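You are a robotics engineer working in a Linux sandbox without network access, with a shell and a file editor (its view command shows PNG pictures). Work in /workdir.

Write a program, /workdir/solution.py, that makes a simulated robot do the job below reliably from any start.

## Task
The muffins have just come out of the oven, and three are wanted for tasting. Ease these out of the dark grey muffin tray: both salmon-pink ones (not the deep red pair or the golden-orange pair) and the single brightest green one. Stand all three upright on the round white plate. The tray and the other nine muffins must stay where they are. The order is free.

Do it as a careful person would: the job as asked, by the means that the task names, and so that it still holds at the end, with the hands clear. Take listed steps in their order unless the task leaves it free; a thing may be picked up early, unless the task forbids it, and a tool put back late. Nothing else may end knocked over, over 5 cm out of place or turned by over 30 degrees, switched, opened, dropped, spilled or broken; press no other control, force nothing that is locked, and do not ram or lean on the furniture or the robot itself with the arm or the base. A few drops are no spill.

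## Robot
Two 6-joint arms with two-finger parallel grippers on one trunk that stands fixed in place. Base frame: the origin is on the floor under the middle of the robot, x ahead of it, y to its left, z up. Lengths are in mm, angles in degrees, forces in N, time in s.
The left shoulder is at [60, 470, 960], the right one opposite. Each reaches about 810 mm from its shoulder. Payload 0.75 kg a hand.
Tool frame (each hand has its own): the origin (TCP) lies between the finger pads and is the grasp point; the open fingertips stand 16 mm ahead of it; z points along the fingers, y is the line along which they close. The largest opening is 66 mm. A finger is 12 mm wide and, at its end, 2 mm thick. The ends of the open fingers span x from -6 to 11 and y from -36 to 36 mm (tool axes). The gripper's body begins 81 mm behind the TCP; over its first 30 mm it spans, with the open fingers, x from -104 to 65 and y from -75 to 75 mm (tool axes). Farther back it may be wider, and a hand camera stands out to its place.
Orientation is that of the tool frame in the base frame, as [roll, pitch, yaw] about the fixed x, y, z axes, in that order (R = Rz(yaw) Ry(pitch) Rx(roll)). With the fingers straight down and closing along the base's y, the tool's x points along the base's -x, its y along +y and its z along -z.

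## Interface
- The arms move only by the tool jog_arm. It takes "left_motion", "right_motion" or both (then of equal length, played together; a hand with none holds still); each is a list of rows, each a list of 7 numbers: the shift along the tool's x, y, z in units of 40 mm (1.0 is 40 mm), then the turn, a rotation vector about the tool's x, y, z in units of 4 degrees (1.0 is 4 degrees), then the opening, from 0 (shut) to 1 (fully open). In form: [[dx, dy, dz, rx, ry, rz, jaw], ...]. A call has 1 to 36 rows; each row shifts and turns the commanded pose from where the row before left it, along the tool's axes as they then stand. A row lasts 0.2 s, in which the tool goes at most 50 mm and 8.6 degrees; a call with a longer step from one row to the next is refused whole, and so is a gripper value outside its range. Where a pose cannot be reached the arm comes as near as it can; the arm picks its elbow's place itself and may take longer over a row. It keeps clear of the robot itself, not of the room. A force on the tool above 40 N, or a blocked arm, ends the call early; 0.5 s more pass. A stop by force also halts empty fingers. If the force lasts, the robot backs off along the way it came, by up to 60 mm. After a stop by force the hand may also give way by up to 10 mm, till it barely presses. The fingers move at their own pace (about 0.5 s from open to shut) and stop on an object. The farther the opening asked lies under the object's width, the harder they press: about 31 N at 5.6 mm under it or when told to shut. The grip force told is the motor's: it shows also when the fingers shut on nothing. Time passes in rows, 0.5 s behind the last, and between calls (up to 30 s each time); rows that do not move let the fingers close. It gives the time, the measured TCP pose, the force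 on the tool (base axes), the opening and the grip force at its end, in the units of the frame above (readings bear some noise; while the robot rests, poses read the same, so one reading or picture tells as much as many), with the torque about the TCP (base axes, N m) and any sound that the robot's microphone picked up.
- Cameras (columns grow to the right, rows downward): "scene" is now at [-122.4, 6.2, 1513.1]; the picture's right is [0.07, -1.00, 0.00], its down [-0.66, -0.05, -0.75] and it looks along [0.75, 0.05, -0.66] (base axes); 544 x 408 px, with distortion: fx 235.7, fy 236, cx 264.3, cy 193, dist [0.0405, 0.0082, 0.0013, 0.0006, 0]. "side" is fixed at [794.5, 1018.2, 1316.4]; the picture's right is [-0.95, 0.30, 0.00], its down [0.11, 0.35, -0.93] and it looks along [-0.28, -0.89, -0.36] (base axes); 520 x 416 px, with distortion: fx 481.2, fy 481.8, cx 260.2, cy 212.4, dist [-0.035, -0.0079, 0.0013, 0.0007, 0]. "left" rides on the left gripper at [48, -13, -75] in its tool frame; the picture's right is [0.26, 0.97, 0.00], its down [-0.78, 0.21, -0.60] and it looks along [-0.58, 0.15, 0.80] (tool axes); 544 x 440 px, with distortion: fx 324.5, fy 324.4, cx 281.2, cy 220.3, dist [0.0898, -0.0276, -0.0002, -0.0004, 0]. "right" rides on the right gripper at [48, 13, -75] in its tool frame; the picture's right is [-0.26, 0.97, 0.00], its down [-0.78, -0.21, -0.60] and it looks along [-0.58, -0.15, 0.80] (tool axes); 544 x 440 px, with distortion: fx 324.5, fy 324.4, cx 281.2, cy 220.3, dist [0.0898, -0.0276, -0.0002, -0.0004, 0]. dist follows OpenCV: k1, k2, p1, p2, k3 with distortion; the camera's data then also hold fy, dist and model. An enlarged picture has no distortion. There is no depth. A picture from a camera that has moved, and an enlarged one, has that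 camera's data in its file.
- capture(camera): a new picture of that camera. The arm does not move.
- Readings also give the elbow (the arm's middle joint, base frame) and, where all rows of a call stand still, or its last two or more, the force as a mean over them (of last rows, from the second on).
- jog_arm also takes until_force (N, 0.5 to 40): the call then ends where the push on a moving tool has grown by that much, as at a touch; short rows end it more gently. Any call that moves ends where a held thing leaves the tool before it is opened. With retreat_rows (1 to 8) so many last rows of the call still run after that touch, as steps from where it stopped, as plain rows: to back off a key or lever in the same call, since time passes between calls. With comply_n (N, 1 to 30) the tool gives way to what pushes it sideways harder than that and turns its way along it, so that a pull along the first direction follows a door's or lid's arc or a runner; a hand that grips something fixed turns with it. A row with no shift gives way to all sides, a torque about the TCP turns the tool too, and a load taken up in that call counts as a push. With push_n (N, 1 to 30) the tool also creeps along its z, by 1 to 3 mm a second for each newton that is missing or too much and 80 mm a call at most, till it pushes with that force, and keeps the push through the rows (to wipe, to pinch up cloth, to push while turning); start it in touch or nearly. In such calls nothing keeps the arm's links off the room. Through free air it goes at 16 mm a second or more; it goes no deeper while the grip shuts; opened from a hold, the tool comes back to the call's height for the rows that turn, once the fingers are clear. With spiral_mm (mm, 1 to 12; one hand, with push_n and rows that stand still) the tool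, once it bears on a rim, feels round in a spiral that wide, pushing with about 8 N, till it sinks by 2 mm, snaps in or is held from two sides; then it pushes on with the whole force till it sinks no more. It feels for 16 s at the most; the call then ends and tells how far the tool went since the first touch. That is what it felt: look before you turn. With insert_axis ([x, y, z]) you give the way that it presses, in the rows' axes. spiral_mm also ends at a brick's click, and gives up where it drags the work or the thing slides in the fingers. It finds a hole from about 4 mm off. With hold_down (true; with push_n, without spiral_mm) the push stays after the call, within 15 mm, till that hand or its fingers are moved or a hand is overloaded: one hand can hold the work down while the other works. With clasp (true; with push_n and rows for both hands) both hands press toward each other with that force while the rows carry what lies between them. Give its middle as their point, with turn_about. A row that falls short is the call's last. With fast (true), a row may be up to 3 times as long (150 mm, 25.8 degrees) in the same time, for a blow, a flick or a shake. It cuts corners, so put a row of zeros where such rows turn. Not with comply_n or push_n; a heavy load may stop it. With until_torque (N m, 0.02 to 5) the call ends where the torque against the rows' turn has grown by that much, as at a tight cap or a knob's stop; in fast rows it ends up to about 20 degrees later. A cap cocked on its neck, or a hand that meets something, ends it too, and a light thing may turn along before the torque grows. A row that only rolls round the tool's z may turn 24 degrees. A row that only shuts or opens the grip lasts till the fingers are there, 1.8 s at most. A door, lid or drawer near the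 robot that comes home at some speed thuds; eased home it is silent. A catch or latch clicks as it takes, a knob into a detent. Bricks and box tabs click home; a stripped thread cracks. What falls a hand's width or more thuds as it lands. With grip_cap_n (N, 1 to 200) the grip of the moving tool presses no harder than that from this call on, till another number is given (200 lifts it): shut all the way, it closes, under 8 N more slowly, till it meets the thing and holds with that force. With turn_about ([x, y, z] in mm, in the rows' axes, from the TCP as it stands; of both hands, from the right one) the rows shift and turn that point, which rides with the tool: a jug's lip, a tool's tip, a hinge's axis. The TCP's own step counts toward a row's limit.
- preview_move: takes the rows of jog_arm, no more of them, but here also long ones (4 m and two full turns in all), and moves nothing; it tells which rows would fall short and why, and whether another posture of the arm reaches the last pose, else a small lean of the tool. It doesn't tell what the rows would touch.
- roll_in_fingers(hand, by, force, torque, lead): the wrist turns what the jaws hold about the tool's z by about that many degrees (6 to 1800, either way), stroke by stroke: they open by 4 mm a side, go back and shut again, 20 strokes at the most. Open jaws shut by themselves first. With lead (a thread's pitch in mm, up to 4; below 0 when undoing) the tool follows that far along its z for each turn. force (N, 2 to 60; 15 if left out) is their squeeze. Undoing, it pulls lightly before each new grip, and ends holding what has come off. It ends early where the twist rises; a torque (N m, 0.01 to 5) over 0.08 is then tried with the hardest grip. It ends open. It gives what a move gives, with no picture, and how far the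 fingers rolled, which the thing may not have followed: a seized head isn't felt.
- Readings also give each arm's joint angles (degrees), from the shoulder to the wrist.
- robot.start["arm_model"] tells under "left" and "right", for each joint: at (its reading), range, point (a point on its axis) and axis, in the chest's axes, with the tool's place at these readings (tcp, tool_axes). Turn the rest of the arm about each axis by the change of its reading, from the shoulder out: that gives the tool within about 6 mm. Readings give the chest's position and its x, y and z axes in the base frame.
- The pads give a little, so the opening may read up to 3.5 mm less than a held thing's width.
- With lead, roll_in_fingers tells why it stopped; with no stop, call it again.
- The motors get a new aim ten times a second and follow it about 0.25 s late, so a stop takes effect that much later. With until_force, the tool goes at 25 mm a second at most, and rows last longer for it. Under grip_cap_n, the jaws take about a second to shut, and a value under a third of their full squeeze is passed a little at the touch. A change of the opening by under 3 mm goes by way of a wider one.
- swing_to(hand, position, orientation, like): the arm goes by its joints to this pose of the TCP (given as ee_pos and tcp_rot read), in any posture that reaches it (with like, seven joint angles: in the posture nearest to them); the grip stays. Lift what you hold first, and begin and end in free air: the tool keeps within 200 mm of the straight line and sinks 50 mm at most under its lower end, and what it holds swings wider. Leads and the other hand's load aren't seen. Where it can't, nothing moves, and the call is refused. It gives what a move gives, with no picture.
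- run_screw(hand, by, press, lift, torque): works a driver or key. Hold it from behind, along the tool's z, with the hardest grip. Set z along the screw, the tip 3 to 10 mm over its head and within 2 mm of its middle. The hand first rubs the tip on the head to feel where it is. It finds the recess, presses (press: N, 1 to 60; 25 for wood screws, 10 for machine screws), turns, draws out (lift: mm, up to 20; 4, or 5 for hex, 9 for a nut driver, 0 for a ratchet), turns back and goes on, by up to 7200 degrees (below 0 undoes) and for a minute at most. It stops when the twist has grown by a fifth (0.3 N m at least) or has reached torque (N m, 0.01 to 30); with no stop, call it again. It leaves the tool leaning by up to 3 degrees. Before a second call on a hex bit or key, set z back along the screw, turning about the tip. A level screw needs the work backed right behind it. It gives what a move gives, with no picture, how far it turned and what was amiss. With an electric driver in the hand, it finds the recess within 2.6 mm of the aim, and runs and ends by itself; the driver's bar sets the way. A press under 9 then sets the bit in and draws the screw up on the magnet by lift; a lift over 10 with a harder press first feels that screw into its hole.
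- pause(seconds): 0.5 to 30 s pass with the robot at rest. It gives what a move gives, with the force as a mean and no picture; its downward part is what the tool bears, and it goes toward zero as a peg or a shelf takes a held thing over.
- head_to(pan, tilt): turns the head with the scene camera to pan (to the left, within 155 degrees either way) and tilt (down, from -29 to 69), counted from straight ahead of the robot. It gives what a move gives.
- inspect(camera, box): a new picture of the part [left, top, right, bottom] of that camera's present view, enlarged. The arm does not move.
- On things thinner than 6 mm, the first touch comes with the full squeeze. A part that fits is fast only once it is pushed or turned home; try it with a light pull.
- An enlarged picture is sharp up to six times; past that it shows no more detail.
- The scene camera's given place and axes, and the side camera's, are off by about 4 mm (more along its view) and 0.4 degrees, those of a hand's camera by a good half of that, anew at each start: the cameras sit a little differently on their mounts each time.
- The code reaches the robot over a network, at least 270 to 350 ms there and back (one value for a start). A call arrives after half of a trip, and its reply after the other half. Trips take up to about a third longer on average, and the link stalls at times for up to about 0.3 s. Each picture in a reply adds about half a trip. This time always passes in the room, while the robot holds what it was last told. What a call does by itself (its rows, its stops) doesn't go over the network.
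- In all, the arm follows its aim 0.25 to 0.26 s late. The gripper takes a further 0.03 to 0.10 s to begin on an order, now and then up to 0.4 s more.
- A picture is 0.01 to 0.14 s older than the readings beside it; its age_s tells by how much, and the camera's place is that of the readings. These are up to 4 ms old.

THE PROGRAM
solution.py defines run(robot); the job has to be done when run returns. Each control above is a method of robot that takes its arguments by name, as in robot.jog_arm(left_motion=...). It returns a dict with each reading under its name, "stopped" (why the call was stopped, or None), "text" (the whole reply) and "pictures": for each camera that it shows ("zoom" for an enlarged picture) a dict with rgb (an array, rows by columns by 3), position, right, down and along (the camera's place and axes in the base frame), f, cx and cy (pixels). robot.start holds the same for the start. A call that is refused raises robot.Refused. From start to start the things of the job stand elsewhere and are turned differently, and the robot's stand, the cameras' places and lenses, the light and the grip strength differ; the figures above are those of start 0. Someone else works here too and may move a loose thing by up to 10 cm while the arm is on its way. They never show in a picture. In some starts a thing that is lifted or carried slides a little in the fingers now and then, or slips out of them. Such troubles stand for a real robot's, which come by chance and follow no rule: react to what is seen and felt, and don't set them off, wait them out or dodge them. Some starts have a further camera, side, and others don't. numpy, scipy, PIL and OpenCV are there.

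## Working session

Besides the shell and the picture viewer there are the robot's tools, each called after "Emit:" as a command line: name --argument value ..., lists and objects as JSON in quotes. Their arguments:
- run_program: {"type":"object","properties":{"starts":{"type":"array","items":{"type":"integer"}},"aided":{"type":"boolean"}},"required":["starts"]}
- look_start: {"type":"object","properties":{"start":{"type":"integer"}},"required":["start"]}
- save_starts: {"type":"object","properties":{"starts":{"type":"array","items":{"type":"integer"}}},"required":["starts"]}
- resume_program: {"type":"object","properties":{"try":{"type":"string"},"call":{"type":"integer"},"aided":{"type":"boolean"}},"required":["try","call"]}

Start 0 reads:
time_s: 0.0
left_ee_pos: [281.9, 69.5, 1110.9]
left_tcp_rot: [179.4, -0.3, 180.0]
left_contact_force: [-0.7, 0.6, -1.1]
left_ft_torque: [0.04, -0.01, -0.02]
left_width: 65.9
left_grip_force: 0.1
left_joint angles: [61.0, 24.4, 0.0, 45.8, 0.0, 110.5, 61.0]
left_elbow: [145.9, 313.6, 1209.9]
right_ee_pos: [294.2, -197.3, 1112.5]
right_tcp_rot: [-179.6, -0.3, -179.9]
right_contact_force: [-0.2, 0.4, 0.6]
right_ft_torque: [0.05, -0.01, 0.02]
right_width: 66.1
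right_grip_force: 0.1
right_joint angles: [49.3, 1.2, 0.0, 78.5, 0.1, 100.8, 49.2]
right_elbow: [105.6, -419.3, 1260.0]
chest position: [0.0, 0.1, 959.9]
chest axes: [[1.0, 0.0, 0.0], [0.0, 1.0, 0.0], [0.0, 0.0, 1.0]]
head pan, tilt: [4.2, 41.7]
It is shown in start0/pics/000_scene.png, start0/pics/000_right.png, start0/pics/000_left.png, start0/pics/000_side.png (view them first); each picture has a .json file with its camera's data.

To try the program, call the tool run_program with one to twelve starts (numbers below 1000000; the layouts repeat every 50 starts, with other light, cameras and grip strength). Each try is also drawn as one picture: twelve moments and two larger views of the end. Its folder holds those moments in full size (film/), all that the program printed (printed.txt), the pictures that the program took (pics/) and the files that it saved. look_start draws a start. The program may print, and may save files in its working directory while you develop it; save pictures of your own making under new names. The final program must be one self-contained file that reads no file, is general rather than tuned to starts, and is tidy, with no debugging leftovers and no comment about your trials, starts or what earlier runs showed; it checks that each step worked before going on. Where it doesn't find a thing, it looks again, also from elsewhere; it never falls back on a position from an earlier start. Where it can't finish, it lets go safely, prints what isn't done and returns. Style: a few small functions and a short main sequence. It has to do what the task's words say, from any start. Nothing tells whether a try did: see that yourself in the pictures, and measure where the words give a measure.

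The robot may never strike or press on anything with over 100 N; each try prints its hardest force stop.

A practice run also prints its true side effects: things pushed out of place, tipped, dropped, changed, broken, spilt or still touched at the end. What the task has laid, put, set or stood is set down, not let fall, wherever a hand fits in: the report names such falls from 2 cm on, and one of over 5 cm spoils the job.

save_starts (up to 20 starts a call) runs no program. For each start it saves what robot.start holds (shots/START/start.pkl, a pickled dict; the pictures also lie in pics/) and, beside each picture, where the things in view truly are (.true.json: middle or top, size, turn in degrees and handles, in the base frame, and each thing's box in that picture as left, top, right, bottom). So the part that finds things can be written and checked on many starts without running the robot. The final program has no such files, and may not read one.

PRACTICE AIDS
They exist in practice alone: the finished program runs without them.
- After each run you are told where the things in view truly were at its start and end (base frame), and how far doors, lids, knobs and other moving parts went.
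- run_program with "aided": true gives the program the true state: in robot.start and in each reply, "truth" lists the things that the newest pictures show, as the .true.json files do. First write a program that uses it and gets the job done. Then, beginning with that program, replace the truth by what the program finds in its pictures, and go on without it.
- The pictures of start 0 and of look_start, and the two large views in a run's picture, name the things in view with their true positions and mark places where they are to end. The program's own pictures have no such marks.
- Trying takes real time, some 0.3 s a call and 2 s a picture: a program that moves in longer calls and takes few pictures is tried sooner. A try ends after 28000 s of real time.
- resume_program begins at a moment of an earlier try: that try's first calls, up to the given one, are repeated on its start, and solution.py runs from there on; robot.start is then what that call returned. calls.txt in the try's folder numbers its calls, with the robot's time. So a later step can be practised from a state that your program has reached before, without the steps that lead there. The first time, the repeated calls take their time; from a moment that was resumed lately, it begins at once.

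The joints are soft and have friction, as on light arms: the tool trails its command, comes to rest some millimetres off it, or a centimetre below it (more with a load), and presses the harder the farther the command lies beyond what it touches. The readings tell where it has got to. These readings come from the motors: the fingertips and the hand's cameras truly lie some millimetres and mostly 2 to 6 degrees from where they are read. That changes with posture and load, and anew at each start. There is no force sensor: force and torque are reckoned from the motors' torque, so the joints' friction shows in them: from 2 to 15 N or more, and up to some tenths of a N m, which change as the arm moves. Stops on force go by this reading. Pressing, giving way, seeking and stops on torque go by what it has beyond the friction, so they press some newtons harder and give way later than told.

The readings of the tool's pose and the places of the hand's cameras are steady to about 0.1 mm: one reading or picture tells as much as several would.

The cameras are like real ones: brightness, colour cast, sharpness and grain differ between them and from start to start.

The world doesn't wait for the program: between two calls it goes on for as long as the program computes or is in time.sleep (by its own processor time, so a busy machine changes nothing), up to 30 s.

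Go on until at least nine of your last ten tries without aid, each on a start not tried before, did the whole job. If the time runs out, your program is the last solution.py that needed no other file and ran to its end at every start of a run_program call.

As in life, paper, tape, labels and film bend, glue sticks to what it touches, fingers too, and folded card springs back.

```bash
cd /workdir; ls -laR . | head -50; cat start0/pics/*.json; nproc; python3 -V
```

```text
.:
total 16
drwxr-xr-x  4 agent agent 4096 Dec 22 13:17 .
drwxr-xr-x 22 root  root  4096 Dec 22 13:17 ..
drwxr-xr-x  2 agent agent 4096 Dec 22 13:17 pics
drwxr-xr-x  3 agent agent 4096 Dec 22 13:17 start0

./pics:
total 8
drwxr-xr-x 2 agent agent 4096 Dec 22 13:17 .
drwxr-xr-x 4 agent agent 4096 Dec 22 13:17 ..

./start0:
total 12
drwxr-xr-x 3 agent agent 4096 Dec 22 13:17 .
drwxr-xr-x 4 agent agent 4096 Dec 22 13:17 ..
drwxr-xr-x 2 agent agent 4096 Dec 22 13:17 pics

./start0/pics:
total 1168
drwxr-xr-x 2 agent agent   4096 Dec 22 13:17 .
drwxr-xr-x 3 agent agent   4096 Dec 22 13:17 ..
-rw-r--r-- 1 agent agent    275 Jan  1  1970 000_left.json
-rw-r--r-- 1 agent agent 291589 Jan  1  1970 000_left.png
-rw-r--r-- 1 agent agent    278 Jan  1  1970 000_right.json
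-rw-r--r-- 1 agent agent 282991 Jan  1  1970 000_right.png
-rw-r--r-- 1 agent agent    271 Jan  1  1970 000_scene.json
-rw-r--r-- 1 agent agent 279430 Jan  1  1970 000_scene.png
-rw-r--r-- 1 agent agent    274 Jan  1  1970 000_side.json
-rw-r--r-- 1 agent agent 306631 Jan  1  1970 000_side.png
{"position": [234.9, 55.9, 1186.7], "right": [-0.2558, 0.9667, 0.0106], "down": [0.7781, 0.1993, 0.5957], "along": [0.5737, 0.1606, -0.8031], "f": 324.5, "cx": 281.2, "cy": 220.3, "fy": 324.4, "dist": [0.0898, -0.0276, -0.0002, -0.0004, 0], "model": "radial", "age_s": 0.062}{"position": [246.3, -184.0, 1188.5], "right": [0.2548, 0.967, -0.0069], "down": [0.7783, -0.2009, 0.5949], "along": [0.5738, -0.1569, -0.8038], "f": 324.5, "cx": 281.2, "cy": 220.3, "fy": 324.4, "dist": [0.0898, -0.0276, -0.0002, -0.0004, 0], "model": "radial", "age_s": 0.065}{"position": [-122.4, 6.2, 1513.1], "right": [0.0725, -0.9974, 0.0], "down": [-0.663, -0.0482, -0.7471], "along": [0.7451, 0.0542, -0.6647], "f": 235.7, "cx": 264.3, "cy": 193.0, "fy": 236.0, "dist": [0.0405, 0.0082, 0.0013, 0.0006, 0], "model": "radial", "age_s": 0.088}{"position": [794.5, 1018.2, 1316.4], "right": [-0.9544, 0.2985, 0.0], "down": [0.1087, 0.3475, -0.9314], "along": [-0.278, -0.8889, -0.3641], "f": 481.2, "cx": 260.2, "cy": 212.4, "fy": 481.8, "dist": [-0.035, -0.0079, 0.0013, 0.0007, 0], "model": "radial", "age_s": 0.062}2
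Python 3.13.15
```

View /workdir/start0/pics/000_scene.png

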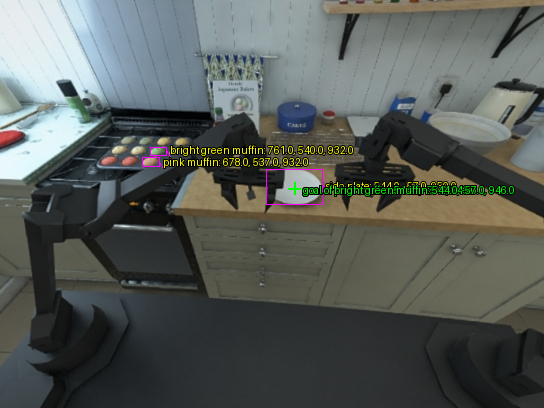

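View /workdir/start0/pics/000_right.png

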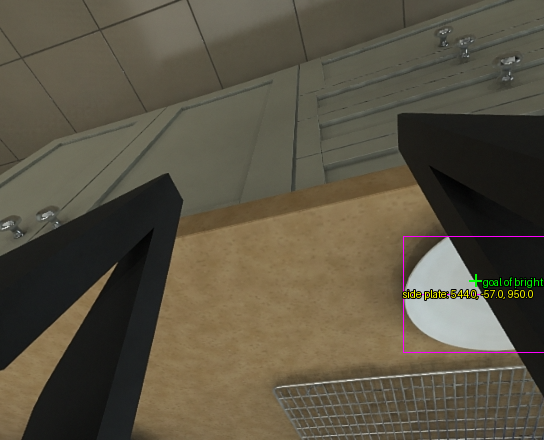

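View /workdir/start0/pics/000_left.png

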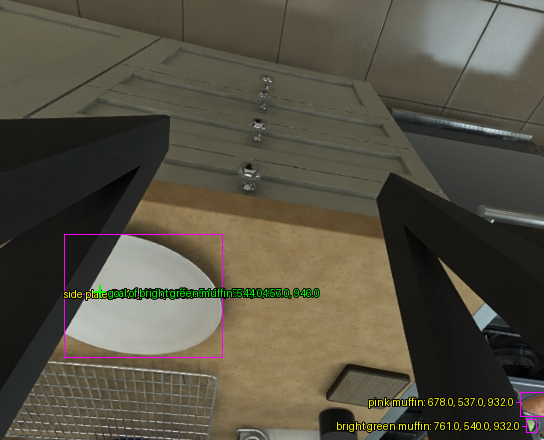

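View /workdir/start0/pics/000_side.png

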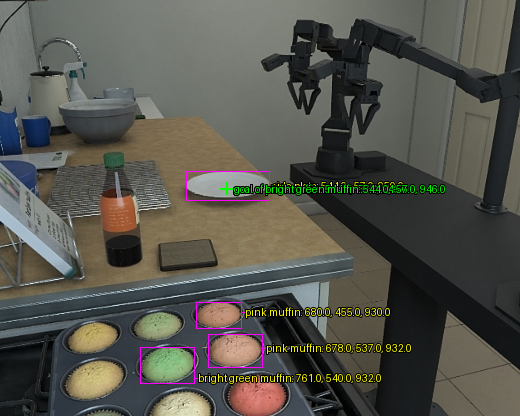

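Emit:
save_starts --starts '[0,1,2,3,4,5,6,7,8,9,10,11,12,13,14,15,16,17,18,19]'

```text
shots/0: start.pkl, pics/000_scene.true.json, pics/000_right.true.json, pics/000_left.true.json, pics/000_side.true.json
shots/1: start.pkl, pics/000_scene.true.json, pics/000_right.true.json, pics/000_left.true.json, pics/000_side.true.json
shots/2: start.pkl, pics/000_scene.true.json, pics/000_right.true.json, pics/000_left.true.json, pics/000_side.true.json
shots/3: start.pkl, pics/000_scene.true.json, pics/000_right.true.json, pics/000_left.true.json, pics/000_side.true.json
shots/4: start.pkl, pics/000_scene.true.json, pics/000_right.true.json, pics/000_left.true.json, pics/000_side.true.json
shots/5: start.pkl, pics/000_scene.true.json, pics/000_right.true.json, pics/000_left.true.json, pics/000_side.true.json
shots/6: start.pkl, pics/000_scene.true.json, pics/000_right.true.json, pics/000_left.true.json, pics/000_side.true.json
shots/7: start.pkl, pics/000_scene.true.json, pics/000_right.true.json, pics/000_left.true.json, pics/000_side.true.json
shots/8: start.pkl, pics/000_scene.true.json, pics/000_right.true.json, pics/000_left.true.json, pics/000_side.true.json
shots/9: start.pkl, pics/000_scene.true.json, pics/000_right.true.json, pics/000_left.true.json, pics/000_side.true.json
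shots/10: start.pkl, pics/000_scene.true.json, pics/000_right.true.json, pics/000_left.true.json, pics/000_side.true.json
shots/11: start.pkl, pics/000_scene.true.json, pics/000_right.true.json, pics/000_left.true.json, pics/000_side.true.json
shots/12: start.pkl, pics/000_scene.true.json, pics/000_right.true.json, pics/000_left.true.json, pics/000_side.true.json
shots/13: start.pkl, pics/000_scene.true.json, pics/000_right.true.json, pics/000_left.true.json, pics/000_side.true.json
shots/14: start.pkl, pics/000_scene.true.json, pics/000_right.true.json, pics/000_left.true.json, pics/000_side.true.json
shots/15: start.pkl, pics/000_scene.true.json, pics/000_right.true.json, pics/000_left.true.json, pics/000_side.true.json
shots/16: start.pkl, pics/000_scene.true.json, pics/000_right.true.json, pics/000_left.true.json, pics/000_side.true.json
shots/17: start.pkl, pics/000_scene.true.json, pics/000_right.true.json, pics/000_left.true.json, pics/000_side.true.json
shots/18: start.pkl, pics/000_scene.true.json, pics/000_right.true.json, pics/000_left.true.json, pics/000_side.true.json
shots/19: start.pkl, pics/000_scene.true.json, pics/000_right.true.json, pics/000_left.true.json, pics/000_side.true.json
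```

Emit:
look_start --start 1

```text
time_s: 0.0
left_ee_pos: [266.2, 116.0, 1132.5]
left_tcp_rot: [179.4, -0.4, 179.9]
left_contact_force: [-0.4, -0.8, 0.6]
left_ft_torque: [0.05, 0.05, 0.0]
left_width: 66.0
left_grip_force: 0.2
left_joint angles: [59.8, 13.3, 0.0, 58.4, 0.0, 109.0, 59.7]
left_elbow: [124.5, 359.2, 1241.7]
right_ee_pos: [311.9, -167.2, 1111.6]
right_tcp_rot: [-179.6, -0.5, -179.9]
right_contact_force: [1.5, 1.1, 0.5]
right_ft_torque: [-0.01, -0.01, 0.0]
right_width: 65.9
right_grip_force: 0.1
right_joint angles: [50.2, 8.4, 0.0, 69.4, 0.1, 102.8, 50.0]
right_elbow: [122.7, -391.2, 1247.7]
chest position: [-0.2, -0.1, 959.9]
chest axes: [[1.0, -0.0002, 0.0], [0.0002, 1.0, 0.0], [0.0, 0.0, 1.0]]
head pan, tilt: [0.7, 40.5]
pictures: runs/002_start1/pics/000_scene.png, runs/002_start1/pics/000_right.png, runs/002_start1/pics/000_left.png, runs/002_start1/pics/000_side.png
```

```bash
cd /workdir; ls shots/0 shots/0/pics; for c in scene side left; do cat shots/0/pics/000_$c.true.json; echo; done; python3 -c "
import pickle,pprint
d=pickle.load(open('shots/0/start.pkl','rb'))
for k,v in d.items():
    if k=='pictures':
        for c,p in v.items(): print(c,{a:(b if a!='rgb' else b.shape) for a,b in p.items()})
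    else: print(k,':'); pprint.pprint(v,width=200)
"
```

```text
shots/0:
pics
start.pkl

shots/0/pics:
000_left.json
000_left.png
000_left.true.json
000_right.json
000_right.png
000_right.true.json
000_scene.json
000_scene.png
000_scene.true.json
000_side.json
000_side.png
000_side.true.json
{"time_s": 0.0, "things": [{"name": "pink muffin", "centre": [680.0, 455.0, 930.0], "corners": [[709.0, 451.0, 937.0], [686.0, 484.0, 937.0], [651.0, 458.0, 937.0], [676.0, 425.0, 937.0]], "top_z": 948.0}, {"name": "plate", "top": [544.0, -57.0, 946.0], "size": [117.0, 117.0], "yaw": 167.0}, {"name": "pink muffin", "centre": [678.0, 537.0, 932.0], "corners": [[708.0, 531.0, 938.0], [682.0, 567.0, 939.0], [648.0, 541.0, 939.0], [671.0, 508.0, 938.0]], "top_z": 950.0, "box": [142, 157, 159, 166]}, {"name": "bright green muffin", "centre": [761.0, 540.0, 932.0], "corners": [[789.0, 534.0, 939.0], [765.0, 569.0, 939.0], [733.0, 546.0, 939.0], [755.0, 512.0, 939.0]], "top_z": 950.0, "box": [150, 147, 166, 155]}, {"name": "side plate", "centre": [544.0, -57.0, 950.0], "size": [200.0, 197.0, 20.0], "yaw": 167.0, "tilt": 0, "foot_top_z": [940.0, 960.0], "box": [266, 169, 322, 204]}]}
{"time_s": 0.0, "things": [{"name": "pink muffin", "centre": [680.0, 455.0, 930.0], "corners": [[709.0, 451.0, 937.0], [686.0, 484.0, 937.0], [651.0, 458.0, 937.0], [676.0, 425.0, 937.0]], "top_z": 948.0, "box": [196, 302, 241, 328]}, {"name": "plate", "top": [544.0, -57.0, 946.0], "size": [117.0, 117.0], "yaw": 167.0}, {"name": "pink muffin", "centre": [678.0, 537.0, 932.0], "corners": [[708.0, 531.0, 938.0], [682.0, 567.0, 939.0], [648.0, 541.0, 939.0], [671.0, 508.0, 938.0]], "top_z": 950.0, "box": [208, 334, 262, 367]}, {"name": "bright green muffin", "centre": [761.0, 540.0, 932.0], "corners": [[789.0, 534.0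, 939.0], [765.0, 569.0, 939.0], [733.0, 546.0, 939.0], [755.0, 512.0, 939.0]], "top_z": 950.0, "box": [140, 347, 194, 383]}, {"name": "side plate", "centre": [544.0, -57.0, 950.0], "size": [200.0, 197.0, 20.0], "yaw": 167.0, "tilt": 0, "foot_top_z": [940.0, 960.0], "box": [186, 171, 269, 200]}]}
{"time_s": 0.0, "things": [{"name": "pink muffin", "centre": [680.0, 455.0, 930.0], "corners": [[709.0, 451.0, 937.0], [686.0, 484.0, 937.0], [651.0, 458.0, 937.0], [676.0, 425.0, 937.0]], "top_z": 948.0}, {"name": "plate", "top": [544.0, -57.0, 946.0], "size": [117.0, 117.0], "yaw": 167.0}, {"name": "pink muffin", "centre": [678.0, 537.0, 932.0], "corners": [[708.0, 531.0, 938.0], [682.0, 567.0, 939.0], [648.0, 541.0, 939.0], [671.0, 508.0, 938.0]], "top_z": 950.0, "box": [520, 392, 568, 416]}, {"name": "bright green muffin", "centre": [761.0, 540.0, 932.0], "corners": [[789.0, 534.0, 939.0], [765.0, 569.0, 939.0], [733.0, 546.0, 939.0], [755.0, 512.0, 939.0]], "top_z": 950.0, "box": [526, 419, 536, 432]}, {"name": "side plate", "centre": [544.0, -57.0, 950.0], "size": [200.0, 197.0, 20.0], "yaw": 167.0, "tilt": 0, "foot_top_z": [940.0, 960.0], "box": [64, 234, 222, 357]}]}
stopped :
None
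text :
('time_s: 0.0\n'
 'left_ee_pos: [281.9, 69.5, 1110.9]\n'
 'left_tcp_rot: [179.4, -0.3, 180.0]\n'
 'left_contact_force: [-0.7, 0.6, -1.1]\n'
 'left_ft_torque: [0.04, -0.01, -0.02]\n'
 'left_width: 65.9\n'
 'left_grip_force: 0.1\n'
 'left_joint angles: [61.0, 24.4, 0.0, 45.8, 0.0, 110.5, 61.0]\n'
 'left_elbow: [145.9, 313.6, 1209.9]\n'
 'right_ee_pos: [294.2, -197.3, 1112.5]\n'
 'right_tcp_rot: [-179.6, -0.3, -179.9]\n'
 'right_contact_force: [-0.2, 0.4, 0.6]\n'
 'right_ft_torque: [0.05, -0.01, 0.02]\n'
 'right_width: 66.1\n'
 'right_grip_force: 0.1\n'
 'right_joint angles: [49.3, 1.2, 0.0, 78.5, 0.1, 100.8, 49.2]\n'
 'right_elbow: [105.6, -419.3, 1260.0]\n'
 'chest position: [0.0, 0.1, 959.9]\n'
 'chest axes: [[1.0, 0.0, 0.0], [0.0, 1.0, 0.0], [0.0, 0.0, 1.0]]\n'
 'head pan, tilt: [4.2, 41.7]')
time_s :
0.0
left_ee_pos :
[281.9, 69.5, 1110.9]
left_tcp_rot :
[179.4, -0.3, 180.0]
left_contact_force :
[-0.7, 0.6, -1.1]
left_ft_torque :
[0.04, -0.01, -0.02]
left_width :
65.9
left_grip_force :
0.1
left_joint angles :
[61.0, 24.4, 0.0, 45.8, 0.0, 110.5, 61.0]
left_elbow :
[145.9, 313.6, 1209.9]
right_ee_pos :
[294.2, -197.3, 1112.5]
right_tcp_rot :
[-179.6, -0.3, -179.9]
right_contact_force :
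[-0.2, 0.4, 0.6]
right_ft_torque :
[0.05, -0.01, 0.02]
right_width :
66.1
right_grip_force :
0.1
right_joint angles :
[49.3, 1.2, 0.0, 78.5, 0.1, 100.8, 49.2]
right_elbow :
[105.6, -419.3, 1260.0]
chest position :
[0.0, 0.1, 959.9]
chest axes :
[[1.0, 0.0, 0.0], [0.0, 1.0, 0.0], [0.0, 0.0, 1.0]]
head pan, tilt :
[4.2, 41.7]
scene {'position': array([-122.4,    6.2, 1513.1]), 'right': array([ 0.0725, -0.9974,  0.    ]), 'down': array([-0.663 , -0.0482, -0.7471]), 'along': array([ 0.7451,  0.0542, -0.6647]), 'f': 235.7, 'cx': 264.3, 'cy': 193.0, 'fy': 236.0, 'dist': array([0.0405, 0.0082, 0.0013, 0.0006, 0.    ]), 'model': 'radial', 'age_s': 0.088, 'rgb': (408, 544, 3)}
right {'position': array([ 246.3, -184. , 1188.5]), 'right': array([ 0.2548,  0.967 , -0.0069]), 'down': array([ 0.7783, -0.2009,  0.5949]), 'along': array([ 0.5738, -0.1569, -0.8038]), 'f': 324.5, 'cx': 281.2, 'cy': 220.3, 'fy': 324.4, 'dist': array([ 0.0898, -0.0276, -0.0002, -0.0004,  0.    ]), 'model': 'radial', 'age_s': 0.065, 'rgb': (440, 544, 3)}
left {'position': array([ 234.9,   55.9, 1186.7]), 'right': array([-0.2558,  0.9667,  0.0106]), 'down': array([0.7781, 0.1993, 0.5957]), 'along': array([ 0.5737,  0.1606, -0.8031]), 'f': 324.5, 'cx': 281.2, 'cy': 220.3, 'fy': 324.4, 'dist': array([ 0.0898, -0.0276, -0.0002, -0.0004,  0.    ]), 'model': 'radial', 'age_s': 0.062, 'rgb': (440, 544, 3)}
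side {'position': array([ 794.5, 1018.2, 1316.4]), 'right': array([-0.9544,  0.2985,  0.    ]), 'down': array([ 0.1087,  0.3475, -0.9314]), 'along': array([-0.278 , -0.8889, -0.3641]), 'f': 481.2, 'cx': 260.2, 'cy': 212.4, 'fy': 481.8, 'dist': array([-0.035 , -0.0079,  0.0013,  0.0007,  0.    ]), 'model': 'radial', 'age_s': 0.062, 'rgb': (416, 520, 3)}
arm_model :
{'left': {'at': [60.97, 24.35, 0.0, 45.79, 0.04, 110.54, 60.95],
          'axis': [[0.0, 0.0, -1.0], [0.8744, 0.4853, 0.0], [0.0, 0.0, 0.0], [0.8744, 0.4853, 0.0], [-0.4564, 0.8224, -0.3397], [0.8745, 0.485, -0.0007], [0.0063, -0.01, 0.9999]],
          'point': [[60.0, 470.0, -48.1], [60.0, 470.0, 0.0], [60.0, 470.0, 0.0], [146.4, 314.4, 248.8], [237.6, 149.9, 316.7], [283.3, 67.7, 350.7], [282.6, 68.7, 245.9]],
          'range': [[-175.0, 175.0], [-104.0, 70.0], [0.0, 0.0], [2.0, 178.0], [-175.0, 175.0], [-105.0, 126.0], [-175.0, 175.0]],
          'slides': [False, False, False, False, False, False, False],
          'tcp': [282.1, 69.7, 150.9],
          'tool_axes': [[-1.0, -0.0002, 0.0055], [-0.0002, 1.0, 0.01], [-0.0055, 0.01, -0.9999]]},
 'right': {'at': [49.32, 1.24, 0.0, 78.45, 0.05, 100.82, 49.22],
           'axis': [[0.0, 0.0, 1.0], [-0.7583, 0.6518, 0.0], [0.0, 0.0, 0.0], [-0.7583, 0.6518, 0.0], [0.6413, 0.7461, 0.179], [-0.7585, 0.6517, 0.0009], [-0.0065, -0.0062, -1.0]],
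           'point': [[60.0, -470.0, -48.1], [60.0, -470.0, 0.0], [60.0, -470.0, 0.0], [103.0, -419.9, 298.6], [231.3, -270.7, 334.4], [295.4, -196.1, 352.4], [294.7, -196.8, 247.6]],
           'range': [[-175.0, 175.0], [-104.0, 70.0], [0.0, 0.0], [2.0, 178.0], [-175.0, 175.0], [-105.0, 126.0], [-175.0, 175.0]],
           'slides': [False, False, False, False, False, False, False],
           'tcp': [294.2, -197.3, 152.6],
           'tool_axes': [[-1.0, -0.0012, 0.0057], [-0.0012, 1.0, -0.0062], [-0.0057, -0.0062, -1.0]]}}
```

```bash
cd /workdir; mkdir -p dev; cat > dev/mont.py <<'E'
import sys,cv2,numpy as np
def mont(ims,cols,out,scale=1):
    h=max(i.shape[0] for i in ims);w=max(i.shape[1] for i in ims)
    rows=(len(ims)+cols-1)//cols
    M=np.zeros((rows*h,cols*w,3),np.uint8)
    for k,i in enumerate(ims): M[k//cols*h:k//cols*h+i.shape[0],k%cols*w:k%cols*w+i.shape[1]]=i
    if scale!=1: M=cv2.resize(M,None,fx=scale,fy=scale,interpolation=cv2.INTER_AREA if scale<1 else cv2.INTER_CUBIC)
    cv2.imwrite(out,M)
if __name__=='__main__':
    ims=[]
    for f in sys.argv[4:]:
        i=cv2.imread(f); cv2.putText(i,f[-34:],(3,14),0,0.45,(0,255,255),1); ims.append(i)
    mont(ims,int(sys.argv[2]),sys.argv[1],float(sys.argv[3]))
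E
python3 dev/mont.py dev/m1.png 3 1 shots/{0,1,2,3,4,5,6,7,8}/pics/000_scene.png; python3 dev/mont.py dev/m2.png 3 1 shots/{0,1,2,3,4,5,6,7,8}/pics/000_side.png
python3 -c "
import json,glob
for s in range(20):
    T={}
    for f in glob.glob(f'shots/{s}/pics/*.true.json'):
        j=json.load(open(f))
        print(s,f[-18:],str(j)[:10]) if s==0 else 0
"
```

```text
0 000_side.true.json {'time_s':
0 00_scene.true.json {'time_s':
0 00_right.true.json {'time_s':
0 000_left.true.json {'time_s':
```

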